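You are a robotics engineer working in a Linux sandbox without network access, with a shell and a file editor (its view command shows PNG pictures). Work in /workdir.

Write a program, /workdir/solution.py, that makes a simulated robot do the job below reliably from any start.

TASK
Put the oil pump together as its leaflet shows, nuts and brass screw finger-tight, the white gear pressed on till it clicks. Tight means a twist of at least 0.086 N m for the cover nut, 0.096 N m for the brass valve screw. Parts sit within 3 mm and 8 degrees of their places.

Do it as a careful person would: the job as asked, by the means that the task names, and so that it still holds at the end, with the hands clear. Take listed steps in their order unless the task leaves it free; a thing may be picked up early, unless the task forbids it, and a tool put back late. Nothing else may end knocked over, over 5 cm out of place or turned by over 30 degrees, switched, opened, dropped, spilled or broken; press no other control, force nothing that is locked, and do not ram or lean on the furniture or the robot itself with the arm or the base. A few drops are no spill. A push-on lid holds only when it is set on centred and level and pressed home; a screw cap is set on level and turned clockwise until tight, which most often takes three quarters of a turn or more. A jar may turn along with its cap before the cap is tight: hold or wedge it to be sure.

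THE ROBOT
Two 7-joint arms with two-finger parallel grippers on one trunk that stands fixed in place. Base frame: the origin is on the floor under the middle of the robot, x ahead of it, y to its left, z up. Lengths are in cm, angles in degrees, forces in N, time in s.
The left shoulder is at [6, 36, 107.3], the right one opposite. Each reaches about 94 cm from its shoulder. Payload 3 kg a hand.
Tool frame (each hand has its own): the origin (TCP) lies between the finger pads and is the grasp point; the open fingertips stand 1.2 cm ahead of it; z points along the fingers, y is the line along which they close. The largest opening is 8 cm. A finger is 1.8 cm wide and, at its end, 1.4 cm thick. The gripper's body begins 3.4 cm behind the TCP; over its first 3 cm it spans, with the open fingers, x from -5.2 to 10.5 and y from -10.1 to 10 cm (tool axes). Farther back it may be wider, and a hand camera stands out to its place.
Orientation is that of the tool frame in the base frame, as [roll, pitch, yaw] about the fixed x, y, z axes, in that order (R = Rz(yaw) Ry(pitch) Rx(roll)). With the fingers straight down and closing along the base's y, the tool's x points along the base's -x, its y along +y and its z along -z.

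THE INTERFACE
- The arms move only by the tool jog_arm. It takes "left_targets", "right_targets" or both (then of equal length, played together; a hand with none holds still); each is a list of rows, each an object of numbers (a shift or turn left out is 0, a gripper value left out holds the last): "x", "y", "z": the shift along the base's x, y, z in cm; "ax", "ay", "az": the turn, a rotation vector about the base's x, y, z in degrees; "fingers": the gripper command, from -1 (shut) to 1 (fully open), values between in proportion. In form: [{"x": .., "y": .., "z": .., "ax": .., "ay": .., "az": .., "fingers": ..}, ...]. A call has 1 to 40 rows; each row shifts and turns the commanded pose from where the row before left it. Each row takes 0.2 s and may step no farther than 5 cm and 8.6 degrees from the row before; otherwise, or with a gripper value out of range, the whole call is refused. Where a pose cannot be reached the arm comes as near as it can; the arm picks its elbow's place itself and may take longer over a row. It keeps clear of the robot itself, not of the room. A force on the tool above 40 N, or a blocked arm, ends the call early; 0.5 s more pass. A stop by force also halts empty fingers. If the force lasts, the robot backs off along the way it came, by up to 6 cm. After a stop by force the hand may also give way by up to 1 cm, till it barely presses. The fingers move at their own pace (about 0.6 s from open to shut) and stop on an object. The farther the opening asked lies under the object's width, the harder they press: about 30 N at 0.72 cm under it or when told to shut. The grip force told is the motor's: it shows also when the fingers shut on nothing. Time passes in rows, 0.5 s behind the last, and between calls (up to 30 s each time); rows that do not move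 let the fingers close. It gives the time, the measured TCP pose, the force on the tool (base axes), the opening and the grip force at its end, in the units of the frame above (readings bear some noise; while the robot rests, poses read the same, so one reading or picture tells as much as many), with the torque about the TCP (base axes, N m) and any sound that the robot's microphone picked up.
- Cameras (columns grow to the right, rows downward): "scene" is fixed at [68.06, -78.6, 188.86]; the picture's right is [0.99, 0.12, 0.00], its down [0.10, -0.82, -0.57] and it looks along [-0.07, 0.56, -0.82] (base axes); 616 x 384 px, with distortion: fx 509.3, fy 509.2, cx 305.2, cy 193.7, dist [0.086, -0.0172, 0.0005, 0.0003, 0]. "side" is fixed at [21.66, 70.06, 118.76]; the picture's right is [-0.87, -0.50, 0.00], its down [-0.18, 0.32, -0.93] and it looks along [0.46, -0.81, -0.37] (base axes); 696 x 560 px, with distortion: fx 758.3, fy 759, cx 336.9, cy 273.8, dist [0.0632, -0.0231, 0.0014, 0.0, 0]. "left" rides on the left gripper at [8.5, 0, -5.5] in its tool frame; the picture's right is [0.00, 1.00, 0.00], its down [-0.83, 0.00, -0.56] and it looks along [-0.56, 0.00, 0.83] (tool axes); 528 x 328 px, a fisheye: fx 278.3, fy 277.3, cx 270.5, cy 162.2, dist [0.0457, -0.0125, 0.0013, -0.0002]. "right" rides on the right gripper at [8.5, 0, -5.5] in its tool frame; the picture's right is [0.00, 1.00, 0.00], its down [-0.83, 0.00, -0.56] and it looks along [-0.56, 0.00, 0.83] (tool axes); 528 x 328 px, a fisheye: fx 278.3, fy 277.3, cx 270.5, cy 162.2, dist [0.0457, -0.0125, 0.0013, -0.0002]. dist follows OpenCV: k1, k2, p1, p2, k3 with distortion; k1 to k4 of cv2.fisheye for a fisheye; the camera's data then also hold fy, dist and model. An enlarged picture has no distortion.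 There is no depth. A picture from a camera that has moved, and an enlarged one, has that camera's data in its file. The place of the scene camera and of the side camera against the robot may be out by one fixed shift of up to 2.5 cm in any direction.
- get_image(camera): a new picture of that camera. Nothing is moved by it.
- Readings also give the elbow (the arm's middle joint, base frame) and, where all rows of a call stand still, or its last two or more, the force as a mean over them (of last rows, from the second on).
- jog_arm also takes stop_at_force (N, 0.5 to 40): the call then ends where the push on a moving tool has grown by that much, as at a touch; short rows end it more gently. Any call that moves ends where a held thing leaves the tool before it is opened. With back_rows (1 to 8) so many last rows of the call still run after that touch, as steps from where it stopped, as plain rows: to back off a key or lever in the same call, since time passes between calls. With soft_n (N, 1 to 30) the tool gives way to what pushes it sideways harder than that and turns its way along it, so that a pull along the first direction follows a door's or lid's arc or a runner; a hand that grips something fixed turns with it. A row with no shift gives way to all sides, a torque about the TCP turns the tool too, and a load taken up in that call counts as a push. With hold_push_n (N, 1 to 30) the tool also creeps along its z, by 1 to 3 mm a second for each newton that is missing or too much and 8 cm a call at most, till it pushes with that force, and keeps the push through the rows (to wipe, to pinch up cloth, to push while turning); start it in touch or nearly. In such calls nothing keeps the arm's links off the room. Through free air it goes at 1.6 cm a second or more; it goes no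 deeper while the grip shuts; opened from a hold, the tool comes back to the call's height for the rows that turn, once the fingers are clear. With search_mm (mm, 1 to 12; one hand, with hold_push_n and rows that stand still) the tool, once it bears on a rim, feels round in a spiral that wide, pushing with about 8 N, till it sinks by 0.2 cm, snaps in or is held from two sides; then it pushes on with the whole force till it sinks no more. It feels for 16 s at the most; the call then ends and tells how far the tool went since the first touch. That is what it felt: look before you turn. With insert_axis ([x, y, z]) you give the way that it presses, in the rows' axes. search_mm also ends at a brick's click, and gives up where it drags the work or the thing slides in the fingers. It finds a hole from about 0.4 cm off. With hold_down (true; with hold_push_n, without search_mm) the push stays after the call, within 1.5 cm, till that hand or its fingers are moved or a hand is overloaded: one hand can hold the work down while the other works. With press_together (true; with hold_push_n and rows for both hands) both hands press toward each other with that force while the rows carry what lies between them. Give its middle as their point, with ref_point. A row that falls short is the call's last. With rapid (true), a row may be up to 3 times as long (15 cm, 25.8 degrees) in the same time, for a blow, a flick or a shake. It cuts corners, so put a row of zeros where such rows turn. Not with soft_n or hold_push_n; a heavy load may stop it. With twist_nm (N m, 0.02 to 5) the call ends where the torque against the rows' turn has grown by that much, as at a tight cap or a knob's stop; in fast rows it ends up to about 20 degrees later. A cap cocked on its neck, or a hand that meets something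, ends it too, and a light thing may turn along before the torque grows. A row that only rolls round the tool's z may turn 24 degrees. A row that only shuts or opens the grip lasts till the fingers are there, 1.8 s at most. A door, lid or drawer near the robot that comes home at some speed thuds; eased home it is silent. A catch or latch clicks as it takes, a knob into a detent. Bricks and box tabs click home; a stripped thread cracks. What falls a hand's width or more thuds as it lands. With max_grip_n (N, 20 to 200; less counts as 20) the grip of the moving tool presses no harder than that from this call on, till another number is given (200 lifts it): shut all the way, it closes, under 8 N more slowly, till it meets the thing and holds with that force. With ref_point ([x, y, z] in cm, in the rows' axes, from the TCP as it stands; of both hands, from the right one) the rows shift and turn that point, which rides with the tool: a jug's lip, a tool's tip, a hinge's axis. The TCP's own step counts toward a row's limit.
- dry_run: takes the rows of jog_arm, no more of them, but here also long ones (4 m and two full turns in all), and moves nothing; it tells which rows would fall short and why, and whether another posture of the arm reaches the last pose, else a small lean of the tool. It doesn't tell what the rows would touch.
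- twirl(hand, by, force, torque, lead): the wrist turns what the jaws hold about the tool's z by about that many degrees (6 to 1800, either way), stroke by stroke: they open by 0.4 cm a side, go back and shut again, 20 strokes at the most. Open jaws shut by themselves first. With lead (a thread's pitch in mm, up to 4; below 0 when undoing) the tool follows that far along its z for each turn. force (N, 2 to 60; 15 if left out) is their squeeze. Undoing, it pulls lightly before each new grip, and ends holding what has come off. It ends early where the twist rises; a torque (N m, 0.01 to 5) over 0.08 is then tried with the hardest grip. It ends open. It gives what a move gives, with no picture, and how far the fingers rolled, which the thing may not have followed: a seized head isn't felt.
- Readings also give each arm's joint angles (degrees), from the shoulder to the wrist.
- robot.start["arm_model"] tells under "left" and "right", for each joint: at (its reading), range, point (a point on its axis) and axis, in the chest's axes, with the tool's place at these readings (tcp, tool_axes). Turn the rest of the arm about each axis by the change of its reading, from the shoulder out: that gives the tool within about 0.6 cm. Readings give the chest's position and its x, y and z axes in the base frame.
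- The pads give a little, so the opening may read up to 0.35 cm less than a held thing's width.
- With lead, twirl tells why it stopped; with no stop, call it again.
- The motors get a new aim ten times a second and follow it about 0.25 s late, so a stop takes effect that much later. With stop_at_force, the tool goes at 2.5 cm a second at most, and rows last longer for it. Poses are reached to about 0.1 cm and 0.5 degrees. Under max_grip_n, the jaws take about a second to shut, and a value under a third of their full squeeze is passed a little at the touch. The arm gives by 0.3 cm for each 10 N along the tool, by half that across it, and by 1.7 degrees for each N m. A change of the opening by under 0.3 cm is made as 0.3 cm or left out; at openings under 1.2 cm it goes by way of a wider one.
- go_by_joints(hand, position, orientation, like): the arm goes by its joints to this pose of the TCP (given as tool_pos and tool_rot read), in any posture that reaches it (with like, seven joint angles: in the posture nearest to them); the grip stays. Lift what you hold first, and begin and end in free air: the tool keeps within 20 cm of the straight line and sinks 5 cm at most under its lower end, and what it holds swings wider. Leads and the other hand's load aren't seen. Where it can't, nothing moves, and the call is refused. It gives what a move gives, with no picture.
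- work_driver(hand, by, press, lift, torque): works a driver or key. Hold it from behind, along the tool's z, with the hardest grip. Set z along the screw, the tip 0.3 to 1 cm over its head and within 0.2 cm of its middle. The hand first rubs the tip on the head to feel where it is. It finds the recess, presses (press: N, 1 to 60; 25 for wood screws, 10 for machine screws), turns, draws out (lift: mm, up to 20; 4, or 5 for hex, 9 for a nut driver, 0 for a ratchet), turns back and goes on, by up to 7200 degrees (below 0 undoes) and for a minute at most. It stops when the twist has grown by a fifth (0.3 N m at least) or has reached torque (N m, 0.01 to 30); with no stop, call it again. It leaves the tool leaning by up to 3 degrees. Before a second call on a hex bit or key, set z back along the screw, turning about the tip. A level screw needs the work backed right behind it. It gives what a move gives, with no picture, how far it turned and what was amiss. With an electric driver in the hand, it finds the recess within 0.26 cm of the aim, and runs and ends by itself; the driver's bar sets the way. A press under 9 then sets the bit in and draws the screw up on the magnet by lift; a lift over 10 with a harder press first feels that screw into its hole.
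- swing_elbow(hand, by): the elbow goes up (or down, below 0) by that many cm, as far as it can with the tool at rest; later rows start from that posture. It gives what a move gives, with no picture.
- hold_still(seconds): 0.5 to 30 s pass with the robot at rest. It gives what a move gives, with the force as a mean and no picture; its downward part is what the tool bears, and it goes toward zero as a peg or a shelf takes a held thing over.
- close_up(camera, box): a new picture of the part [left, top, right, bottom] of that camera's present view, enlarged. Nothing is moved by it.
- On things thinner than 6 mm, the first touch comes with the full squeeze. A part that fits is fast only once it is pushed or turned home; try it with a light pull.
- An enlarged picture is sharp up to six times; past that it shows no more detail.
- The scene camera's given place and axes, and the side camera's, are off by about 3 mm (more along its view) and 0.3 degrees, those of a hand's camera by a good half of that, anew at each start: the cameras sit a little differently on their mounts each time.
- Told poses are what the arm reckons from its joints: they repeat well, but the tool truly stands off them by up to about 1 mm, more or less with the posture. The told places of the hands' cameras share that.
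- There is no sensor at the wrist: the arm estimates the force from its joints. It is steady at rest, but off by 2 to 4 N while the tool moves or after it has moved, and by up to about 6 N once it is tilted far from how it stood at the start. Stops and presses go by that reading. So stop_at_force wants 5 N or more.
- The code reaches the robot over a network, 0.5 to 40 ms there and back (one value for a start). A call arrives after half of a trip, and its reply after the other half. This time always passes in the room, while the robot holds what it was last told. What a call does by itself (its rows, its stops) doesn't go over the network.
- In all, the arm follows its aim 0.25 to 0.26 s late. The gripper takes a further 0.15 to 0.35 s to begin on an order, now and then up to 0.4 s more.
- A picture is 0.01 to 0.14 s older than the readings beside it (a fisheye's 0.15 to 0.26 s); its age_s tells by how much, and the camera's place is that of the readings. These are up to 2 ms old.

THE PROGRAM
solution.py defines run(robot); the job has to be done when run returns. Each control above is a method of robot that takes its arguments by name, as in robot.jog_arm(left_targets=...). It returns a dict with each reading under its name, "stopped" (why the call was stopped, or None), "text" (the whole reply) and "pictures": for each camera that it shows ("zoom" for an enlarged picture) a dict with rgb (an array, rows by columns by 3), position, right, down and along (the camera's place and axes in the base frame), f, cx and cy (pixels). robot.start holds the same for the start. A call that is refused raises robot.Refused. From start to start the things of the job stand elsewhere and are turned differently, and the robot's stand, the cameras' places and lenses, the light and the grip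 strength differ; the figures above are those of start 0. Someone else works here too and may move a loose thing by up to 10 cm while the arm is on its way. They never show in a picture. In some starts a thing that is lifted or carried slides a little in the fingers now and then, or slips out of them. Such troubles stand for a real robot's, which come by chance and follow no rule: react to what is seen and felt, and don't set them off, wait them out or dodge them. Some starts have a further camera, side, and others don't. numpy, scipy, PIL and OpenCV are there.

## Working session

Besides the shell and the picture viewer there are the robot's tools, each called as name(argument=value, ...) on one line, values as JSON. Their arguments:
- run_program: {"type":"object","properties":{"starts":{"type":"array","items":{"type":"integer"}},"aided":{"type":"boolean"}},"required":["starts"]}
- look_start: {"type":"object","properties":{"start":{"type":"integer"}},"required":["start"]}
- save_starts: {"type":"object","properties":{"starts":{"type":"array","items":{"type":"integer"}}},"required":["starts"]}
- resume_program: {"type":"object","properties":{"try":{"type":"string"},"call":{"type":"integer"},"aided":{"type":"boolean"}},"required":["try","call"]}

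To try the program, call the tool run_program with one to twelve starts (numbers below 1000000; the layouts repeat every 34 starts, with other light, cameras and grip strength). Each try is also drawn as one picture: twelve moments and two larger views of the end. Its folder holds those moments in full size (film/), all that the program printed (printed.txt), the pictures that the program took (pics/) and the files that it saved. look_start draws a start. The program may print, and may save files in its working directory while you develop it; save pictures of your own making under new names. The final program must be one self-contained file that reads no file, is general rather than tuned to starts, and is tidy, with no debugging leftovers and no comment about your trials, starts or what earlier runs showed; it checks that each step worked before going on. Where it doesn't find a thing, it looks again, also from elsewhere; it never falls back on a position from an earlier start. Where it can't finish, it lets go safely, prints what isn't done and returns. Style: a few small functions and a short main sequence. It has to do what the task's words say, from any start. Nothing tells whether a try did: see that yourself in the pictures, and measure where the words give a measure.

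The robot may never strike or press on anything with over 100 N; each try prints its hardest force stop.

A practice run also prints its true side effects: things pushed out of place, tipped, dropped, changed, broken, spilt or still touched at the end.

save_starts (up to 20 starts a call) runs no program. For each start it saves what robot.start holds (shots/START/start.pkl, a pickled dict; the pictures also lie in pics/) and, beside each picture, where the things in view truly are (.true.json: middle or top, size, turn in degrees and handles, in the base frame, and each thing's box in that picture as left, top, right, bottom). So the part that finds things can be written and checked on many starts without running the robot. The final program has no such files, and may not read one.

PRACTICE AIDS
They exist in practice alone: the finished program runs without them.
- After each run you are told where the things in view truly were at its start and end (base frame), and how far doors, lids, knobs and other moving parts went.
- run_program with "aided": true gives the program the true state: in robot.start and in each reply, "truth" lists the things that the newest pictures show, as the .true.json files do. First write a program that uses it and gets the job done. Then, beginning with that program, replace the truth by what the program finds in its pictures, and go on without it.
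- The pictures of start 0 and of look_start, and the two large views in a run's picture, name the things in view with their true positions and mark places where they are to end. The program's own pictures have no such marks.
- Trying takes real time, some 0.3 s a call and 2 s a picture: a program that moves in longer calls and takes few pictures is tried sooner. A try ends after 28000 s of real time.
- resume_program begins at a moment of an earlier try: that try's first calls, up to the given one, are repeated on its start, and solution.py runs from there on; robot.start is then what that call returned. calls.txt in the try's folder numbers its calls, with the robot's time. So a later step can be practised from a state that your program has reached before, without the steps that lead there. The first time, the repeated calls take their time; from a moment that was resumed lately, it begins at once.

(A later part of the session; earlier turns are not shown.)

```bash
cd /workdir && grep -v '^ ' runs/020_start4/log.txt | cut -c1-200 | head -90; tail -5 runs/020_start4/moves.txt | cut -c1-330
```

```text
#246 t307 r101  ==== step 3 cover tries 0
#246 t307 r101   plan 2.1 right direct w2.4 [ 69.63 -31.21  77.32] y-45 l0 > [70.66 -9.25 81.35] y10 l0 margin 7
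#258 t331 r109   inspect cover [ 69.68 -31.24  75.17] h125.0 t0.2 [ 0.051 -0.024  0.018] True 0.74
#269 t345 r114   grasped w 2.3 two-view [-0.006 -0.003  0.017] 0.70
#280 t359 r122   watch held [-0.009  0.022 -0.005] [ 0.1 -0.1  0.3] 0.68 body [70.65 -9.19 75.18] h0.1 t0.1 [-0.028  0.049  0.012] 0.73
#285 t364 r126   watch held [-0.001  0.004  0.001] [-0.1 -0.  -0. ] 0.70 body [70.65 -9.18 75.21] h0.0 t0.2 [0.001 0.007 0.034] 0.72
#290 t374 r131       ! jog_arm [70.64, -9.18, 83.15] [-2.1, 0.1, 2.0] ["stopped in row 19 (right hand): the force on the tool changed by as much as was asked; the commanded pose now lies on the row's 
#291 t375 r133       ! jog_arm [70.58, -9.2, 82.99] [-2.8, 0.1, 2.2] ["stopped in row 5 (right hand): the force on the tool changed by as much as was asked; the commanded pose now lies on the row's li
#292 t376 r134       ! jog_arm [70.58, -9.2, 82.98] [-3.3, -0.1, 1.7] ["stopped in row 3 (right hand): the force on the tool changed by as much as was asked; the commanded pose now lies on the row's l
#292 t376 r134   lower 4.13 short 1.95 foot [-0.04 -0.02  5.55] h179.7 t0.3 [-3.3, -0.1, 1.7]
#298 t383 r140   watch held [-0.068 -0.023 -0.031] [ 0.7 -4.2  1.6] 0.69 body [70.6  -9.19 75.21] h-0.0 t0.3 [-0.046 -0.005 -0.003] 0.73
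#303 t388 r144   watch held [-0.007 -0.003  0.006] [ 0.1 -0.   0.1] 0.69 body [70.64 -9.18 75.2 ] h-0.1 t0.3 [ 0.033  0.009 -0.009] 0.72
#308 t393 r147   watch held [-0.006  0.001  0.005] [-0.  -0.1  0. ] 0.70 body [70.63 -9.19 75.2 ] h-0.0 t0.3 [-0.003 -0.009 -0.   ] 0.72
#313 t398 r151   watch held [-0.004 -0.002  0.004] [ 0.  -0.   0.1] 0.70 body [70.62 -9.19 75.2 ] h0.0 t0.3 [-0.012 -0.001  0.001] 0.74
#318 t403 r155   watch held [-0.005 -0.001  0.003] [-0.  -0.   0.1] 0.70 body [70.63 -9.19 75.2 ] h0.0 t0.2 [ 0.01  -0.005 -0.002] 0.72
#323 t416 r162       ! jog_arm [70.79, -9.18, 81.41] [-1.6, -0.3, -0.7] ["stopped in row 36 (right hand): the force on the tool changed by as much as was asked; the commanded pose now lies on the row'
#324 t417 r163       ! jog_arm [70.78, -9.17, 81.41] [-1.4, -0.3, -0.7] ["stopped in row 5 (right hand): the force on the tool changed by as much as was asked; the commanded pose now lies on the row's
#324 t417 r163   lower 4.13 short 0.27 foot [0.09 0.02 4.  ] h180.0 t0.2 [-1.4, -0.3, -0.7]
#327 t420 r165   measure cover [0.   0.   4.02] h180.0 t0.0 > [0.   0.   4.01] h179.4 t0.0 0.71 body [ 0.028 -0.001 -0.009] 0.0
#327 t420 r165  ==== step 4 cover nut tries 0
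#327 t420 r166   plan 4.7 right direct w1.3 [ 61.71 -37.75  76.69] y-29 l0 > [67.06 -9.21 81.61] y10 l0 margin 7
#331 t428 r169   inspect cover nut [ 61.72 -37.74  75.2 ] h1.7 t0.1 [0.008 0.011 0.007] True 0.72
#342 t442 r173   grasped w 1.25 two-view [-0.012  0.003  0.009] 0.74
#353 t456 r181   watch held [-0.041  0.019 -0.024] [ 0.4 -0.5 -0.4] 0.65 body [70.69 -9.19 75.19] h-0.0 t0.2 [ 0.027  0.006 -0.   ] 0.70
#358 t461 r185   watch held [-0.001  0.001  0.002] [ 0.2 -0.1 -0.2] 0.65 body [70.69 -9.18 75.18] h-0.0 t0.2 [ 0.002  0.01  -0.01 ] 0.71
#363 t466 r188   watch held [-0.004 -0.002  0.001] [ 0.  -0.  -0.2] 0.65 body [70.69 -9.18 75.17] h-0.0 t0.2 [-0.002 -0.    -0.009] 0.70
#368 t471 r192   watch held [-0.003 -0.001  0.001] [ 0.  -0.1 -0.1] 0.65 body [70.68 -9.19 75.18] h-0.0 t0.2 [-0.002 -0.013  0.012] 0.70
#373 t476 r195   watch held [-0.002 -0.     0.002] [ 0.   0.1 -0.2] 0.65 body [70.7  -9.18 75.18] h-0.0 t0.2 [0.011 0.008 0.001] 0.71
#378 t484 r200       ! jog_arm [67.01, -9.19, 82.28] [-0.1, 0.2, 1.0] ["stopped in row 10 (right hand): the force on the tool changed by as much as was asked; the commanded pose now lies on the row's 
#379 t485 r201       ! jog_arm [67.02, -9.19, 82.28] [-0.3, 0.0, 1.2] ["stopped in row 2 (right hand): the force on the tool changed by as much as was asked; the commanded pose now lies on the row's l
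#379 t485 r201   lower 1.20 short 0.34 foot [-3.61  0.    5.66] h40.0 t0.4 [-0.3, 0.0, 1.2]
#383 t490 r206   strokes right [-0.   0.   1.5] y0 l0 (np.int64(30), np.int64(-30))
#386 t492 r207   measure cover nut [-3.6   0.    5.59] h10.0 t0.0 > [-3.6   0.    5.66] h9.4 t0.0 0.67 body [0.028 0.025 0.006] 0.0
#391 t498 r209   measure cover nut [-3.6   0.    5.66] h9.4 t0.0 > [-3.6   0.    5.65] h9.5 t0.0 0.66 body [-0.011 -0.003 -0.002] 0.1
#449 t572 r264   measure cover nut [-3.6   0.    5.54] h59.9 t0.0 > [-3.6   0.    5.53] h59.5 t0.0 0.67 body [-0.039 -0.04   0.001] 0.0
#504 t642 r322   measure cover nut [-3.6  0.   5.4] h60.0 t0.0 > [-3.6  0.   5.4] h58.5 t0.0 0.67 body [-0.001  0.017  0.001] 0.0
#559 t714 r377   measure cover nut [-3.6   0.    5.27] h60.0 t0.0 > [-3.6   0.    5.27] h59.0 t0.0 0.66 body [-0.052  0.008  0.002] -0.1
#614 t787 r427   measure cover nut [-3.6   0.    5.14] h60.1 t0.0 > [-3.6   0.    5.14] h59.9 t0.0 0.66 body [-0.005  0.003  0.   ] -0.3
#669 t858 r483   measure cover nut [-3.6   0.    5.01] h60.3 t0.0 > [-3.6  0.   5. ] h59.3 t0.0 0.69 body [-0.028  0.01  -0.004] -0.2
#724 t931 r539   measure cover nut [-3.6   0.    4.92] h60.2 t0.0 > [-3.6   0.    4.88] h59.4 t0.0 0.64 body [-0.007 -0.03  -0.002] -0.4
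#732 t942 r547   TIGHT [-3.6   0.    4.92] h0.4 t0.0 1.25 1.34 [-0.07, -0.35, 0.25]
#735 t945 r549   measure cover nut [-3.6   0.    4.92] h0.4 t0.0 > [-3.6  0.   4.9] h14.5 t0.0 0.69 body [ 0.043 -0.004  0.007] -0.2
#735 t945 r549  ==== step 5 cover nut tries 0
#735 t945 r549   plan 5.3 right direct w1.3 [ 67.85 -23.2   76.69] y31 l0 > [74.2  -9.22 81.63] y20 l0 margin 7
#742 t954 r552   inspect cover nut [ 67.82 -23.19  75.22] h59.5 t0.1 [-0.028  0.007  0.023] True 0.70
#753 t967 r556   grasped w 1.25 two-view [ 0.015 -0.007 -0.019] 0.73
#764 t981 r562   watch held [-0.039 -0.023 -0.023] [ 0.  -0.4  0. ] 0.64 body [70.59 -9.18 75.2 ] h-0.3 t0.2 [-0.036  0.02   0.005] 0.76
#769 t986 r566   watch held [ 0.006 -0.006  0.005] [ 0.1  0.2 -0.1] 0.63 body [70.56 -9.2  75.22] h-0.4 t0.1 [-0.024 -0.021  0.019] 0.70
#774 t994 r570       ! jog_arm [74.21, -9.21, 82.35] [-1.7, 1.6, 0.3] ["stopped in row 12 (right hand): the force on the tool changed by as much as was asked; the commanded pose now lies on the row's 
#775 t995 r571       ! jog_arm [74.21, -9.21, 82.35] [-1.7, 1.7, 0.3] ["stopped in row 5 (right hand): the force on the tool changed by as much as was asked; the commanded pose now lies on the row's l
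#775 t995 r571   lower 1.20 short 0.39 foot [3.63 0.01 5.62] h50.3 t0.1 [-1.7, 1.7, 0.3]
#779 t1000 r575   strokes right [-0.   0.   1.5] y0 l0 (np.int64(30), np.int64(-30))
#784 t1005 r577   measure cover nut [3.6  0.   5.59] h20.0 t0.0 > [3.6  0.   5.64] h20.1 t0.0 0.64 body [-0.026  0.02  -0.004] -0.3
#786 t1006 r578   measure cover nut [3.6  0.   5.64] h20.1 t0.0 > [3.6  0.   5.63] h19.9 t0.0 0.64 body [ 0.015 -0.001 -0.037] -0.2
#841 t1078 r617   measure cover nut [3.6  0.   5.52] h60.2 t0.0 > [3.6  0.   5.51] h59.8 t0.0 0.65 body [ 0.071 -0.015 -0.002] -0.3
#896 t1152 r660   measure cover nut [3.6  0.   5.38] h60.3 t0.0 > [3.6  0.   5.39] h59.8 t0.0 0.65 body [ 0.024 -0.001  0.001] -0.4
#951 t1223 r706   measure cover nut [3.6  0.   5.27] h60.4 t0.0 > [3.6  0.   5.26] h60.5 t0.0 0.64 body [ 0.023  0.028 -0.003] -0.5
#1006 t1294 r752   measure cover nut [3.6  0.   5.14] h60.5 t0.0 > [3.6  0.   5.14] h60.9 t0.0 0.64 body [ 0.001 -0.014 -0.004] -0.5
#1059 t1364 r801   measure cover nut [3.6  0.   5.01] h60.5 t0.0 > [3.6  0.   5.01] h60.4 t0.0 0.59 body [0.048 0.016 0.002] -0.9
#1114 t1435 r856   measure cover nut [3.6  0.   4.92] h60.9 t0.0 > [3.6  0.   4.88] h61.0 t0.0 0.59 body [ 0.044 -0.007 -0.001] -0.9
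#1122 t1446 r862   TIGHT [3.6  0.   4.92] h0.9 t0.0 1.25 1.41 [-0.3, 0.05, 0.17]
#1125 t1449 r864   measure cover nut [3.6  0.   4.92] h0.9 t0.0 > [3.6  0.   4.87] h-4.6 t0.0 0.55 body [ 0.014  0.016 -0.   ] -0.7
#1125 t1449 r865  ==== step 6 drive gear tries 0
#1125 t1449 r866   plan 1.2 right direct w5.0 [60.15 -9.32 76.63] y-1 l0 > [70.74 -9.19 82.77] y-1 l0 margin 7
#1132 t1459 r869   inspect drive gear [60.22 -9.38 75.22] h8.9 t0.1 [ 0.072 -0.063 -0.006] True 0.76
#1143 t1473 r874   grasped w 4.83 two-view [-0.006 -0.008  0.002] 0.74
#1154 t1487 r881   watch held [-0.017  0.01  -0.011] [0.2 0.  0.1] 0.68 body [70.72 -9.18 75.17] h-1.0 t0.2 [-0.056 -0.022  0.005] 0.71
#1159 t1492 r884   watch held [ 0.001 -0.002  0.001] [ 0. -0.  0.] 0.70 body [70.72 -9.18 75.19] h-1.1 t0.1 [-0.001  0.     0.021] 0.69
#1164 t1497 r887   watch held [0.    0.001 0.001] [ 0. -0.  0.] 0.70 body [70.7  -9.16 75.18] h-1.1 t0.1 [-0.018  0.014 -0.01 ] 0.69
#1169 t1502 r890   watch held [0. 0. 0.] [-0.  0. -0.] 0.71 body [70.72 -9.17 75.19] h-1.1 t0.2 [ 0.012 -0.008  0.008] 0.71
#1174 t1507 r893   watch held [-0.     0.001 -0.   ] [ 0. -0. -0.] 0.71 body [70.71 -9.17 75.2 ] h-1.1 t0.2 [-0.002 -0.002  0.006] 0.71
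#1179 t1516 r899   lower 1.82 short 0.16 foot [-0.01 -0.02  6.16] h10.3 t0.3 [-1.9, 1.3, 1.1]
#1188 t1523 r906       ! jog_arm [70.79, -9.12, 82.61] [-6.4, -0.3, 22.2] ['heard: snap']
#1189 t1524 r907   pressed [0.11 0.07 5.99] h10.0 t0.5
#1192 t1527 r909   measure drive gear [0.   0.   6.33] h10.0 t0.0 > [0.   0.   6.05] h9.4 t0.0 0.75 body [ 0.021 -0.002 -0.008] -1.1
#1192 t1527 r909  ==== step 7 relief plunger tries 0
#1192 t1527 r911   plan 5.8 left direct w1.2 [66.99 19.57 77.45] y-1 l10 > [ 70.52 -14.03  78.82] y-51 l10 margin 7
#1204 t1551 r917   inspect relief plunger [67.13 19.57 75.25] h-0.7 t0.1 [-0.055 -0.001  0.043] True 0.76
#1215 t1565 r921   grasped w 1.12 two-view [ 0.041  0.004 -0.054] 0.63
#1220 t1573 r925   watch held [-0.026 -0.045 -0.02 ] [ 0.2 -0.5 -0. ] 0.63 body [70.67 -9.22 75.18] h-0.9 t0.0 [-0.061 -0.05  -0.006] 0.71
#1225 t1578 r928   watch held [-0.001  0.003 -0.003] [-0.1 -0.1  0. ] 0.65 body [70.74 -9.26 75.12] h-1.3 t0.2 [ 0.068 -0.039 -0.064] 0.69
#1230 t1583 r931   watch held [ 0.002  0.001 -0.001] [-0.1  0.   0. ] 0.65 body [70.73 -9.28 75.12] h-1.3 t0.3 [-0.009 -0.019  0.001] 0.73
#1235 t1588 r933   watch held [ 0.004 -0.003  0.   ] [ 0.  0. -0.] 0.65 body [70.73 -9.28 75.12] h-1.3 t0.3 [-0.001  0.001  0.003] 0.72
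#1240 t1592 r936   watch held [-0.     0.003 -0.002] [-0.  -0.1  0. ] 0.65 body [70.74 -9.28 75.12] h-1.4 t0.3 [ 0.011  0.005 -0.004] 0.71
#1245 t1600 r939       ! jog_arm [70.58, -14.08, 83.03] [-0.2, 0.8, 1.4] ["stopped in row 9 (left hand): the force on the tool changed by as much as was asked; the commanded pose now lies on the row's
#1246 t1601 r940       ! jog_arm [70.56, -14.11, 82.94] [1.1, -0.4, 1.9] ["stopped in row 5 (left hand): the force on the tool changed by as much as was asked; the commanded pose now lies on the row's
#1247 t1603 r941   lower 1.20 short 0.05 foot [-0.01 -4.94  5.09] h-50.1 t0.3 [-0.2, -2.1, 2.1]
#1250 t1606 r943   measure relief plunger [ 0.   -5.    5.05] h-50.0 t0.0 > [ 0.   -5.    5.09] h-50.6 t0.0 0.13 body [-0.03  0.02  0.  ] -1.2
#1250 t1606 r943  ==== step 8 relief spring tries 0
#1250 t1606 r944   plan 4.5 left STAGE t0 w1.2 [77.9  15.23 76.55] y0 l5 > [65.2   9.04 77.75] y0 l5 margin 7
#1265 t1627.9 jog_arm l 3 {} [78.11, 15.24, 80.24] [-179.7, 5.3, -179.2] F [0.2, 1.2, 0.7] T [-0.13, -0.02, 0.2] w 1.82 [17.1, 53.4, -1.1, 78.4, -0.6, 43.1, 17.7] []
#1266 t1629.0 jog_arm l 3 {} [78.16, 15.3, 80.29] [-179.4, 4.9, -179.2] F [0.6, 0.2, 1.0] T [0.02, 0.08, 0.1] w 1.82 [16.8, 53.5, -0.8, 78.0, -0.3, 43.6, 17.3] []
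#1267 t1630.1 jog_arm l 3 {} [78.13, 15.21, 80.21] [-179.4, 4.9, -179.2] F [1.2, 0.5, 0.6] T [-0.04, 0.16, 0.14] w 1.82 [16.9, 53.6, -0.8, 78.0, -0.4, 43.5, 17.4] []
#1268 t1631.3 jog_arm l 3 {} [78.14, 15.3, 80.31] [-179.3, 5.4, -179.2] F [1.3, 0.4, -0.5] T [-0.03, 0.25, 0.13] w 1.82 [16.8, 53.3, -0.9, 78.6, -0.4, 42.7, 17.4] []
#1269 t1634.4 jog_arm l 13 {'stop_at_force': 8} [78.09, 15.31, 76.51] [-179.4, 5.4, -179.2] F [0.8, 0.4, 2.3] T [0.06, 0.17, 0.19] w 1.82 [16.8, 57.6, -0.9, 76.9, -0.4, 40.2, 17.5] ["stopped in row 13 (left hand): the force on the tool changed by as much as was asked; the commanded pose now lies on the row's line, as far along a
```

```bash
cd /workdir && ls && wc -l src/* && cat mk.sh build.py && cat src/a_geom.py src/b_vision.py
```

```text
ba.py
base.py
build.py
core.py
dev.py
e1.py
e10.py
e11.py
e12.py
e13.py
e14.py
e15.py
e16.py
e17.py
e18.py
e2.py
e3.py
e4.py
e5.py
e6.py
e7.py
e8.py
e9.py
fit1.py
fit2.py
fit3.py
fit4.py
lay.py
lib.py
m.py
mk.sh
mont.py
mounts0.pkl
o1
o2
pics
r1.pkl
r2.pkl
runs
shots
showstarts.py
showstarts2.py
solution.py
src
src_old1
src_old2
start0
starts.txt
v
  174 src/a_geom.py
  161 src/b_vision.py
   39 src/c2_list.py
   40 src/c_parts.py
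  122 src/d_motion.py
  111 src/e_bench.py
  167 src/f_plan.py
  320 src/g_job.py
   49 src/t1.py
   31 src/t2.py
   27 src/t3.py
   21 src/t4.py
   55 src/t5.py
   11 src/t6.py
   27 src/t_common.py
   81 src/t_dev.py
 1436 total
#!/bin/bash
cd /workdir; python3 build.py a_geom b_vision c_parts c2_list d_motion e_bench f_plan g_job t_dev
[ -n "$1" ] && sed -i "s|^RESUME=None|RESUME='/workdir/$1'|" solution.py
true
import sys
parts=sys.argv[1:]
open('/workdir/solution.py','w').write(''.join(open(f'/workdir/src/{p}.py').read() for p in parts))
compile(open('/workdir/solution.py').read(),'solution.py','exec')
from dataclasses import dataclass
from functools import cached_property
from itertools import product

import cv2
import numpy as np
from scipy.ndimage import maximum_filter1d
from scipy.spatial.transform import Rotation

# ---------------------------------------------------------------- poses (4 x 4, cm and degrees)

UP = np.array([0., 0., 1.])


def pose(at=(0, 0, 0), turn=(0, 0, 0)):
    """The pose at a point, turned by a rotation vector."""
    T = np.eye(4)
    T[:3, :3] = cv2.Rodrigues(np.radians(np.array(turn, float)))[0]
    T[:3, 3] = at
    return T


def spin(degrees):
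    return pose(turn=(0, 0, degrees))


def raised(T, by):
    return pose((0, 0, by)) @ T


def inv(T):
    return np.linalg.inv(T)


def carry(T, points):
    """The points as they lie when their frame is at the pose, or at each of many poses."""
    return np.asarray(points) @ T[..., :3, :3].swapaxes(-1, -2) + (T[:3, 3] if T.ndim == 2 else T[:, None, :3, 3])


def turn_between(A, B):
    """The rotation vector, in base axes, that turns A into B."""
    return Rotation.from_matrix(B[:3, :3] @ A[:3, :3].T).as_rotvec(degrees=True)


def apart(A, B):
    """How far two poses differ, in cm; twenty degrees count as one."""
    return np.linalg.norm(A[:3, 3] - B[:3, 3]) + np.linalg.norm(turn_between(A, B)) / 20


def tilt(T):
    return np.degrees(np.arccos(np.clip(T[..., 2, 2], -1, 1)))


def heading(T):
    return np.degrees(np.arctan2(T[..., 1, 0] - T[..., 0, 1], T[..., 0, 0] + T[..., 1, 1]))


def wrap(degrees, period=360):
    return (degrees + period / 2) % period - period / 2


def unit(v):
    return v / np.maximum(np.linalg.norm(v, axis=-1, keepdims=True), 1e-9)


def lattice(*axes):
    return np.stack(np.meshgrid(*axes, indexing='ij'), -1)


# ---------------------------------------------------------------- shapes, built of bevelled prisms

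ANGLES = np.radians(np.arange(360))
RAYS = np.stack([np.cos(ANGLES), np.sin(ANGLES)], 1)


def disc(diameter):
    return np.full(360, diameter / 2)


def polygon(sides, across_flats):
    """A regular polygon with a flat facing x."""
    return across_flats / 2 / np.cos(wrap(ANGLES, 2 * np.pi / sides))


def hull(*circles):
    """The convex hull of circles (x, y, radius)."""
    support = np.max([RAYS @ (x, y) + r for x, y, r in circles], 0)
    return np.min(support / np.maximum(RAYS @ RAYS.T, 1e-6), 1)


def slab(x, y, corner=0.):
    return hull(*[(i * (x / 2 - corner), j * (y / 2 - corner), corner) for i in (-1, 1) for j in (-1, 1)])


def lobed(count, *harmonics):
    """An outline with one of its lobes toward x."""
    return sum(a * np.cos(k * count * ANGLES) for k, a in enumerate(harmonics))


class Prism:
    """An outline (its radius at each degree) drawn out along z: a solid, or a hole in the solids."""

    def __init__(self, radii, z0, z1, bevel=(0, 0), at=(0, 0), hole=False):
        self.radii, self.z0, self.z1, self.bevel, self.hole = radii, z0, z1, bevel, hole
        self.at = np.array(at, float)
        self.outline = radii[:, None] * RAYS + self.at
        self.tangent = unit(np.roll(self.outline, -1, 0) - np.roll(self.outline, 1, 0))
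        self.normal = self.tangent[:, ::-1] * (1, -1)
        self.slant = (-1 if hole else 1) / np.maximum((self.normal * RAYS).sum(1), .5)

    def contains(self, p, slack):
        x, y, z = p[:, 0] - self.at[0], p[:, 1] - self.at[1], p[:, 2]
        rho = np.hypot(x, y)
        inside = (z > self.z0 - slack) & (z < self.z1 + slack) & (rho < self.radii.max() + .3)
        near = np.flatnonzero(inside)
        i = np.rint(np.degrees(np.arctan2(y[near], x[near]))).astype(int) % 360
        cut = np.maximum(self.bevel[0] - (z[near] - self.z0), self.bevel[1] - (self.z1 - z[near])).clip(0)
        inside[near] = rho[near] < self.radii[i] - cut * self.slant[i] + slack * np.abs(self.slant[i])
        return inside

    def rims(self, spacing):
        """Points and tangents along the edges of both ends."""
        run = np.cumsum(np.linalg.norm(self.outline - np.roll(self.outline, 1, 0), axis=1))
        i = np.unique(np.searchsorted(run, np.arange(0, run[-1], spacing)))
        low, high = self.bevel
        for z, cut in sorted({(self.z0, low), (self.z0 + low, 0), (self.z1 - high, 0), (self.z1, high)}):
            xy = self.outline[i] - (cut * self.slant[i])[:, None] * RAYS[i]
            yield np.c_[xy, np.full(len(i), z), self.tangent[i], np.zeros(len(i))]

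    def flanks(self, eye, spacing):
        """Points and tangents along the lines where the side turns away from the eye."""
        facing = ((eye[:2] - self.outline) * self.normal).sum(1) > 0
        z = np.arange(self.z0 + self.bevel[0] + spacing / 2, self.z1 - self.bevel[1], spacing)
        for i in np.flatnonzero(facing != np.roll(facing, 1)):
            yield np.c_[np.tile(self.outline[i], (len(z), 1)), z, np.tile(UP, (len(z), 1))]


class Shape:
    """Solid prisms less the holes that follow them, and further edges given as lines (from, to)."""

    def __init__(self, *prisms, spacing=.1, lines=()):
        self.prisms, self.spacing = prisms, spacing
        rims = [rim for p in prisms for rim in p.rims(spacing)]
        for a, b in np.array(lines, float):
            count = int(np.linalg.norm(b - a) / spacing) + 1
            rims.append(np.c_[np.linspace(a, b, count), np.tile(unit(b - a), (count, 1))])
        self.rims = np.concatenate(rims)
        self.box = np.array([self.rims[:, :3].min(0), self.rims[:, :3].max(0)])
        self.middle, self.size = self.box.mean(0), np.ptp(self.box, axis=0).max()

    def contains(self, points, slack=-.012):
        inside = np.zeros(len(points), bool)
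        for p in self.prisms:
            if p.hole:
                inside[inside] = ~p.contains(points[inside], -slack)
            else:
                inside |= p.contains(points, slack)
        return inside

    def hides(self, points, eye):
        way = unit(eye - points) + 1e-9
        walls = (self.box[:, None] - points) / way
        near, far = walls.min(0).max(1).clip(.04), walls.max(0).min(1)
        hidden = near < far
        steps = near[hidden, None] + (far - near)[hidden, None] * np.linspace(0, 1, 14) ** 2
        rays = points[hidden, None] + way[hidden, None] * steps[..., None]
        hidden[hidden] = self.contains(rays.reshape(-1, 3)).reshape(-1, 14).any(1)
        return hidden

    def edges(self, eye, stride=1):
        """The edge points and tangents seen from the eye, all in the shape's own frame."""
        flanks = [line for p in self.prisms for line in p.flanks(eye, self.spacing)]
        edges = np.concatenate([self.rims] + flanks)[::stride]
        return edges[~self.hides(edges[:, :3], eye)]


# ---------------------------------------------------------------- fitting shapes to pictures

class View:
    """An enlarged (distortion-free) picture with its camera's pose and its colour gradients."""

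    def __init__(self, picture, camera, covers=()):
        self.camera = camera
        self.f, self.centre = picture['f'], np.array([picture['cx'], picture['cy']])
        self.rgb, self.covers = picture['rgb'], list(covers)
        smooth = cv2.GaussianBlur(np.sqrt(self.rgb.astype(np.float32) + 6), (0, 0), .9)
        self.gx, self.gy = (cv2.Sobel(smooth, -1, *d, scale=1 / 8) for d in ((1, 0), (0, 1)))

    @property
    def eye(self):
        return self.camera[:3, 3]

    def pixels(self, points):
        p = (points - self.eye) @ self.camera[:3, :3]
        return self.f * p[..., :2] / p[..., 2:] + self.centre

    def point(self, pixel, z):
        """The point at height z that is seen at this pixel."""
        ray = self.camera[:3, :3] @ np.r_[(pixel - self.centre) / self.f, 1]
        return self.eye + ray * (z - self.eye[2]) / ray[2]

    def sample(self, image, points):
        return cv2.remap(image, self.pixels(points).astype(np.float32), None, cv2.INTER_LINEAR)

    def scale(self, point):
        """Pixels to the centimetre at this point."""
        return self.f / np.linalg.norm(point - self.eye)

    def sees(self, points):
        pixels = self.pixels(points)
        seen = ((pixels > 3) & (pixels < np.array(self.rgb.shape[1::-1]) - 4)).all(1)
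        seen &= (points - self.eye) @ self.camera[:3, 2] > 0
        for shape, T in self.covers:
            seen[seen] = ~shape.hides(carry(inv(T), points[seen]), carry(inv(T), self.eye))
        return seen

    def edges(self, shape, T, stride=1, whole=False):
        """The points of the shape's visible edges, their pixels and their normals in the picture."""
        edges = shape.edges(carry(inv(T), self.eye), stride)
        points, tangents = carry(T, edges[:, :3]), edges[:, 3:] @ T[:3, :3].T
        pixels = self.pixels(points)
        along = unit(self.pixels(points + .01 * tangents) - pixels)
        seen = slice(None) if whole else self.sees(points)
        return points[seen], pixels[seen], along[seen, ::-1] * (1, -1)

    def patch(self, shape, T):
        """The pixels within the shape's outer bounds."""
        mask, points = np.zeros(self.rgb.shape[:2], np.uint8), carry(T, shape.rims[:, :3])
        if ((points - self.eye) @ self.camera[:3, 2]).min() > 1:
            cv2.fillConvexPoly(mask, cv2.convexHull(self.pixels(points).astype(np.int32)), 1)
        return mask > 0

    def tint(self, shape, T):
        r, g, b = self.rgb[self.patch(shape, T)].T + 4.
        shares = {'blue': np.mean((b > 1.4 * r) & (b > 1.15 * g)), 'brass': np.mean((r > 2 * b) & (r > g)), None: .33}
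        return max(shares, key=shares.get)

    @cached_property
    def tensor(self):
        return [(a * b).sum(2) for a, b in ((self.gx, self.gx), (self.gy, self.gy), (self.gx, self.gy))]

    @cached_property
    def gaps(self):
        """For each of eight directions, how far each pixel is from an edge that runs that way."""
        xx, yy, xy = self.tensor
        angle, steep = np.arctan2(2 * xy, xx - yy) / 2, np.sqrt(xx + yy) * 100
        least = max(10, 2.5 * np.median(steep))
        slopes = [(steep * part(angle)).astype(np.int16) for part in (np.cos, np.sin)]
        lines = cv2.Canny(*slopes, least, 1.6 * least, L2gradient=True) > 0
        others = [~lines | (np.abs(wrap(np.degrees(angle) - k * 22.5, 180)) > 20) for k in range(8)]
        return np.array([cv2.distanceTransform(other.astype(np.uint8), cv2.DIST_L2, 3) for other in others])

    def corners(self, blur):
        """How strongly edges of different directions meet near each pixel."""
        xx, yy, xy = (cv2.GaussianBlur(t, (0, 0), blur) for t in self.tensor)
        return np.sqrt(((xx + yy) / 2 - np.hypot((xx - yy) / 2, xy)).clip(0))

    def crossings(self, pixels, normals, reach):
        """The offsets and strengths of the picture's edges that cross each normal."""
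        s = np.arange(-int(reach) - 2, int(reach) + 3, dtype=float)
        at = (pixels[:, None] + s[:, None] * normals[:, None]).astype(np.float32)
        gx, gy = (cv2.remap(g, at, None, cv2.INTER_LINEAR) for g in (self.gx, self.gy))
        nx, ny = normals[:, :1, None], normals[:, 1:, None]
        across, along = np.linalg.norm(gx * nx + gy * ny, axis=2), np.linalg.norm(gx * ny - gy * nx, axis=2)
        a, g, b = across[:, :-2], across[:, 1:-1], across[:, 2:]
        peak = (g > a) & (g >= b) & (g > 2 * along[:, 1:-1])
        return s[1:-1] + peak * .5 * (a - b) / np.minimum(a - 2 * g + b, -1e-6), peak * g ** 2 / (g ** 2 + .15 ** 2)


def agreement(shape, T, view):
    """How much of the shape's outline the picture shows, with all directions counting alike: 0 to 1."""
    _, pixels, normals = view.edges(shape, T)
    if len(pixels) < 5:
        return 0
    offsets, strengths = view.crossings(pixels, normals, 4)
    hits = (strengths * np.exp(-.5 * (offsets / 1.3) ** 2)).max(1)
    direction = (np.degrees(np.arctan2(*normals.T)) // 30).astype(int) % 6
    weights = 1 / (np.bincount(direction)[direction] + .03 * len(hits))
    return np.average(hits, weights=weights) * len(hits) / (len(hits) + 20)


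def pulls(offsets, strengths, moved, width):
    """Where the nearby edges draw each outline point, and how surely."""
    w = strengths * np.exp(-.5 * ((offsets - moved[:, None]) / width) ** 2)
    total = w.sum(1)
    return (w * offsets).sum(1) / (total + 1e-9), total / (total + .15)


def refine(shape, T, views, slack, coarse=.1, frame=np.eye(4)):
    """Slides the shape onto the pictures' edges, which at first draw it from about coarse (cm). It may
    stray from its pose by about slack: cm along and degrees about the frame's x, y and z."""
    prior, axes, firmness = T, frame[:3, :3], np.diag(1 / np.array(slack, float) ** 2)
    for blur in [coarse / 2 ** k for k in range(5) if coarse / 2 ** k > .02] + [0]:
        rows = []
        for view in views:
            points, pixels, normals = view.edges(shape, T, 2 if blur > .04 else 1)
            if len(points):
                width = max(blur * view.scale(T[:3, 3]), .9)
                moves = [np.tile(a, (len(points), 1)) for a in axes.T]
                moves += [np.radians(np.cross(a, points - T[:3, 3])) for a in axes.T]
                J = np.stack([((view.pixels(points + .01 * m) - pixels) * normals).sum(1) * 100 for m in moves], 1)
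                rows.append((J, width, *view.crossings(pixels, normals, 3 * width)))
        strayed, step = np.r_[T[:3, 3] - prior[:3, 3], turn_between(prior, T)].reshape(2, 3) @ axes, np.zeros(6)
        for _ in range(8):
            A, b = firmness.copy(), -firmness @ strayed.ravel()
            for J, width, offsets, strengths in rows:
                aim, sure = pulls(offsets, strengths, J @ step, width)
                weighted = J.T * sure / (10 * width ** 2)
                A, b = A + weighted @ J, b + weighted @ aim
            step = np.linalg.solve(A, b)
        T = pose(T[:3, 3] + axes @ step[:3], axes @ step[3:]) @ pose(-T[:3, 3]) @ T
    return T


def search(shape, poses, view, reach, blur, taken=()):
    """Shifts the shape across the picture from each pose, by up to reach, heedless of the edges of things
    that are taken already. Gives the best places first."""
    scale = view.scale(poses[0][:3, 3])
    step = max(1, int(blur * scale))
    n = int(reach * scale / step) + 1
    near = np.exp(-.5 * (view.gaps[:, ::step, ::step] / (blur * scale)) ** 2)
    for thing in taken:
        near[:, view.patch(*thing)[::step, ::step]] = .2
    near = np.pad(near, ((0, 0), (2 * n, 2 * n), (2 * n, 2 * n)), constant_values=.2)
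    windows = np.lib.stride_tricks.sliding_window_view(near, (2 * n + 1, 2 * n + 1), (1, 2))
    found = []
    for T in poses:
        _, pixels, normals = view.edges(shape, T, len(shape.rims) // 250 + 1, whole=True)
        column, row = (np.rint(pixels / step).astype(int) + n).clip(0, np.array(windows.shape[2:0:-1]) - 1).T
        direction = np.rint(np.degrees(np.arctan2(normals[:, 1], normals[:, 0])) / 22.5).astype(int) % 8
        scores = windows[direction, row, column].mean(0)
        shift = (np.array(np.unravel_index(scores.argmax(), scores.shape))[::-1] - n) * step
        middle = carry(T, shape.middle)
        found.append((scores.max(), pose(view.point(view.pixels(middle) + shift, middle[2]) - middle) @ T))
    return [T for _, T in sorted(found, key=lambda f: -f[0])]
```

```bash
cd /workdir && cat src/c_parts.py src/c2_list.py src/d_motion.py
```

```text
# ---------------------------------------------------------------- the pump's parts (origin: the middle of the foot)

TABLE, MAT = 74., 75.2
POCKET, VALVE, STUDS = (0, .256), (0, -5.), ((-3.6, 0), (3.6, 0))
FLOOR, FLANGE, TOWER, STUD_TOP, SHAFT_TOP = 2.6, 4.02, 5.85, 6.1, 7.45
FLANGE_OUTLINE = hull((0, 0, 2.8), *[(x, -POCKET[1], 1) for x, _ in STUDS])
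TEETH = np.interp(np.abs(wrap(np.arange(360), 15)), (2.3, 5.8), (2.5, 2.15))

BODY = Shape(Prism(FLANGE_OUTLINE, 2.55, FLANGE, (0, .06), POCKET), Prism(FLANGE_OUTLINE, 1.2, 2.55, at=POCKET),
             Prism(disc(4.29), FLOOR, FLANGE, (0, .05), POCKET, hole=True), Prism(disc(.8), 1.3, FLOOR, hole=True),
             *[Prism(disc(.76), FLANGE, STUD_TOP, at=stud) for stud in STUDS],
             Prism(disc(2.4), 1.2, TOWER, (0, .06), VALVE), Prism(disc(1.28), 1.3, TOWER, (0, .1), VALVE, hole=True),
             Prism(slab(11.2, 14.6, .8), 0, 1.2, (0, .05), (0, -.8)))
OUTER = Shape(Prism(disc(4.2), 0, 1.4, (.04, .04)), Prism(lobed(5, 1.52, .217, -.007), 0, 1.4, (.04, .04), hole=True))
INNER = Shape(Prism(lobed(4, 1.2, .218), 0, 1.4, (.04, .04)), Prism(polygon(4, .89), 0, 1.4, (.04, .04), hole=True),
              spacing=.07)
SHAFT = Shape(Prism(disc(.77), 0, 1.52), Prism(polygon(4, .75), 1.52, 2.93), Prism(disc(1.19), 2.93, 4.85, (.08, .08)),
              Prism(disc(1), 4.85, 6.25, (0, .1)), spacing=.05)
HOLDER = Shape(Prism(disc(2.6), 0, 1, (0, .03)), Prism(disc(1.04), 0, 1, hole=True))
COVER = Shape(Prism(hull((0, 0, 2.7), *[(x, y, 1) for x, y in STUDS]), 0, .9, (.06, .06)),
              Prism(disc(2.4), .9, 1.7, (0, .05)), Prism(disc(1.29), 0, 1.7, (0, .05), hole=True),
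              *[Prism(disc(.88), 0, .9, (0, .06), stud, hole=True) for stud in STUDS])
NUT = Shape(Prism(disc(1.7), 0, .235, (.04, .04)), Prism(polygon(6, 1.3), .235, 1.13, (0, .06)),
            Prism(disc(.86), 0, 1.13, (.06, .06), hole=True), spacing=.05)
GEAR = Shape(Prism(TEETH, 0, .85), Prism(disc(2.3), .85, 1.38, (0, .04)),
             Prism(disc(1.06), 0, 1.38, (.04, .04), hole=True))
PLUNGER = Shape(Prism(disc(1.2), 0, 1.8, (.1, .1)), spacing=.04)
SPRING = Shape(Prism(disc(1.2), 0, 1.9), Prism(disc(.93), 0, 1.9, hole=True), spacing=.04)
SCREW = Shape(Prism(disc(1.25), 0, .69), Prism(disc(2.08), .69, .83, (.04, .04)),
              Prism(polygon(6, 1.9), .83, 1.85, (0, .087)), spacing=.05)

PAD = Shape(Prism(slab(20, 62, .3), TABLE - MAT, 0), spacing=.3)
EASEL = Shape(*[Prism(slab(19.3 - .577 * z, 42), z, z + 1.4, at=(9.65 + .289 * z, 0)) for z in range(26)], spacing=5)
PRINT = Shape(lines=np.array([((u, y), (v, w)) for u, v, y, w in
                              [(0, 20, y, y) for y in (-21, -10.1, 0, 10.1, 21)] +
                              [(u, u, -20, 20) for u in (0, 9.55, 18.4)] +
                              [(1.4, 8, y, y) for y in (-10.5, -19.5)] + [(u, u, -10.7, -19.3) for u in (1.2, 8.1)]])
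              @ [[.5, 0, .866], [0, 1, 0]] + (0, 0, .4), spacing=.3)


@dataclass(eq=False)
class Part:
    name: str
    shape: Shape
    period: int                # the turn after which it looks the same; 0 if round
    seat: tuple                # where its foot belongs, in the body's frame
    key: int                   # its heading there, where that matters
    mouth: float               # the height at which its foot first meets the body
    entered: float             # the height of its foot when it has been put in
    holds: tuple               # how far down on it the fingertips may reach and its width there, the best first
    flats: int = 0             # the turn from one pair of faces to the next; 0 if it is held by a round part
    waist: float = .7          # where it is held when it lies on its side
    grip: int = 200
    pitch: float = 0
    two_way: bool = False      # either end may be up; such parts drop home by themselves
    tint: str = None
    pose: np.ndarray = None    # as last seen; once fitted, in the body's frame
    view: View = None          # the picture that it was last seen in
    fitted: bool = False


def leaflet():
    """The parts in the order of the leaflet's steps."""
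    relief = dict(key=None, mouth=TOWER, entered=TOWER - .8, holds=((1, 1.2), (1.35, 1.2)), waist=.9, grip=20)
    return [
        Part('outer rotor', OUTER, 72, (*POCKET, FLOOR), -90, FLANGE, FLANGE - .45, ((.65, 4.2),), two_way=True),
        Part('inner rotor', INNER, 90, (0, 0, FLOOR), 0, FLANGE, FLANGE - .45, ((.65, 2.3),), 90, two_way=True,
             tint='brass'),
        Part('shaft', SHAFT, 90, (0, 0, 1.2), 0, FLANGE, 1.2, ((5.1, 1),), waist=5.5),
        Part('cover', COVER, 180, (0, 0, FLANGE), 0, SHAFT_TOP, FLANGE, ((1.02, 2.4),)),
        *[Part('cover nut', NUT, 60, (*stud, 4.92), None, STUD_TOP, 5.6, ((.35, 1.3),), 60, .2, pitch=.125)
          for stud in STUDS],
        Part('drive gear', GEAR, 15, (0, 0, 6.2), None, SHAFT_TOP, 6.33, ((.25, 5), (.95, 2.3))),
        Part('relief plunger', PLUNGER, 0, (*VALVE, 1.4), **relief, two_way=True),
        Part('relief spring', SPRING, 0, (*VALVE, 3.2), **relief, two_way=True, tint='blue'),
        Part('valve screw', SCREW, 60, (*VALVE, 5.16), None, TOWER, 5.73, ((.98, 1.9), (1.3, 1.9)), 60, 1.2, 22, .125,
             tint='brass')]


# ---------------------------------------------------------------- the hands

DOWN = pose(turn=(0, 180, 0))
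CAMERA = np.array([[0, -.827, -.5622, 8.5], [1, 0, 0, 0], [0, -.5622, .827, -5.52], [0, 0, 0, 1]])
TIP = 1.15
FINGER_LINES = np.array([((.66, .15, 1.125), (.66, 1.3, 1.125)), ((.87, .95, -.5), (.87, .95, .65)),
                         ((-.8, .83, -.58), (.8, .83, -.58)), ((-.87, .1, -.57), (-.87, .7, -.57)),
                         ((.87, 1.435, -.5), (.87, 1.435, .65))])


class Trouble(Exception):
    """A step did not go as it should."""


def tool_at(point, yaw, lean=0):
    """The tool pointing down. At yaw 0 its camera is on the robot's side; lean tips the fingers away from it."""
    return pose(point) @ spin(yaw) @ DOWN @ pose(turn=(0, -lean, 0))


def viewpoint(eye, yaw=0, lean=-5):
    """The tool's pose that has its camera at the eye."""
    return tool_at(eye, yaw, lean) @ pose(-CAMERA[:3, 3])


def glide(A, B, step):
    """Tool poses from A (left out) to B, a step apart, whose yaw never goes round by the back."""
    def numbers(T):
        yaw = heading(T @ DOWN)
        return np.r_[T[:3, 3], turn_between(spin(yaw) @ DOWN, T), yaw]
    start, change = numbers(A), numbers(B) - numbers(A)
    count = int(max(np.linalg.norm(change[:3]) / step, (np.linalg.norm(change[3:6]) + abs(change[6])) / 8)) + 1
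    return [pose(n[:3], n[3:6]) @ spin(n[6]) @ DOWN for n in np.linspace(start, start + change, count + 1)[1:]]


def jaws(width):
    """The fingers at this opening and the palm, as far as they hide things from the hand's camera."""
    return Shape(*[Prism(slab(1.8, thick), z0, z1, at=(0, side * (width + thick) / 2)) for side in (1, -1)
                   for thick, z0, z1 in ((1.45, -.6, TIP), (2.1, -2, -.6), (2.8, -3.4, -2))],
                 Prism(slab(4.2, 20), -5, -3.3), spacing=.5)


class Hand:
    def __init__(self, robot, side):
        self.robot, self.side, self.sign = robot, side, 1 if side == 'left' else -1
        self.rest()
        self.aim, self.mount = self.pose, CAMERA
        self.lens = robot.get_image(camera=side)['pictures'][side]
        self.home = tool_at((42, 45 * self.sign, 105), 0)

    def take(self, reply):
        at, angles, self.width = (reply[f'{self.side}_{name}'] for name in ('tool_pos', 'tool_rot', 'gripper_width'))
        self.pose = pose(at, Rotation.from_euler('xyz', angles, True).as_rotvec(True))
        self.reply = reply

    def spare(self, tools):
        """By how much the arm could stretch beyond these poses; below zero also where the wrist can't turn so."""
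        out = tools[..., :3, 3] - 20.7 * tools[..., :3, 2] - (6, 36 * self.sign, 107.3)
        along = (out * tools[..., :3, 2]).sum(-1)
        spare = 71.9 - np.hypot(along, np.sqrt((out ** 2).sum(-1) - along ** 2) - 8.8)
        yaw = heading(tools @ DOWN)
        roll = self.sign * (yaw - np.degrees(np.arctan2(out[..., 1], out[..., 0])))
        return np.where((roll > -170) & (roll < 108) & (np.abs(yaw) < 170), spare, -9)

    def jog(self, rows, **options):
        self.take(self.robot.jog_arm(**{self.side + '_targets': rows}, **options))
        return not self.reply['stopped']

    def rest(self):
        self.take(self.robot.hold_still(seconds=.5))

    def move(self, *stops, step=3, free=True, **options):
        """Goes by way of the stops and tells whether nothing stopped it. In free air it starts from where it is
        and comes to rest; in touch it starts from where it was told to be."""
        path = [self.pose if free else self.aim]
        for stop in stops:
            path += glide(path[-1], stop, step)
        path += path[-1:] * 2 * free
        rows = [dict(zip(('x', 'y', 'z', 'ax', 'ay', 'az'), np.r_[B[:3, 3] - A[:3, 3], turn_between(A, B)].tolist()))
                for A, B in zip(path, path[1:])]
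        done = all(self.jog(rows[first:first + 40], **options) for first in range(0, len(rows), 40))
        self.aim = path[-1] if done else self.pose
        return done

    def go(self, *stops, step=3, **options):
        """A move that nothing should stop."""
        if not self.move(*stops, step=step, **options):
            raise Trouble(f'the {self.side} hand was stopped: {self.reply["stopped"]}')

    def settle(self, goal, step=1):
        """Goes to a nearby pose exactly."""
        for _ in range(4):
            if apart(self.pose, goal) > .03:
                self.go(goal, step=step)
        self.aim = self.pose
        if apart(self.pose, goal) > .3:
            raise Trouble(f'the {self.side} hand falls short of its goal')

    def fingers(self, opening, **options):
        self.jog([{'fingers': min(opening, 8) / 4 - 1}], **options)

    def look(self, point, radius, covers=()):
        """An enlarged picture of what lies within the radius of the point."""
        camera, lens = self.pose @ self.mount, self.lens
        p = carry(inv(camera), point)
        off = np.arctan2(np.hypot(*p[:2]), p[2])
        middle = (lens['cx'], lens['cy']) + lens['f'] * off * (1 + lens['dist'][0] * off ** 2) * unit(p[:2])
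        half = max(lens['f'] * radius / np.linalg.norm(p), 44)
        size = np.array(lens['rgb'].shape[1::-1])
        box = np.r_[(middle - half).clip(0, size - 30), (middle + half).clip(30, size)].astype(int).tolist()
        picture = self.robot.close_up(camera=self.side, box=box)['pictures']['zoom']
        return View(picture, camera, [(jaws(self.width), self.pose), *covers])

    def calibrate(self):
        """Finds how the camera really sits, from where it sees the open fingers."""
        views = [self.look(carry(self.pose, (0, side * 4.7, .3)), 2.2) for side in (-1, 1)]
        lines = [(line + (0, self.width / 2, 0)) * (1, side, 1) for line in FINGER_LINES for side in (1, -1)]
        for view in views:
            view.covers = []
        seen = refine(Shape(lines=lines, spacing=.03), self.pose, views, (.25, .25, .25, .2, .2, .2), .2, self.pose)
        self.mount = inv(seen) @ self.pose @ self.mount
```

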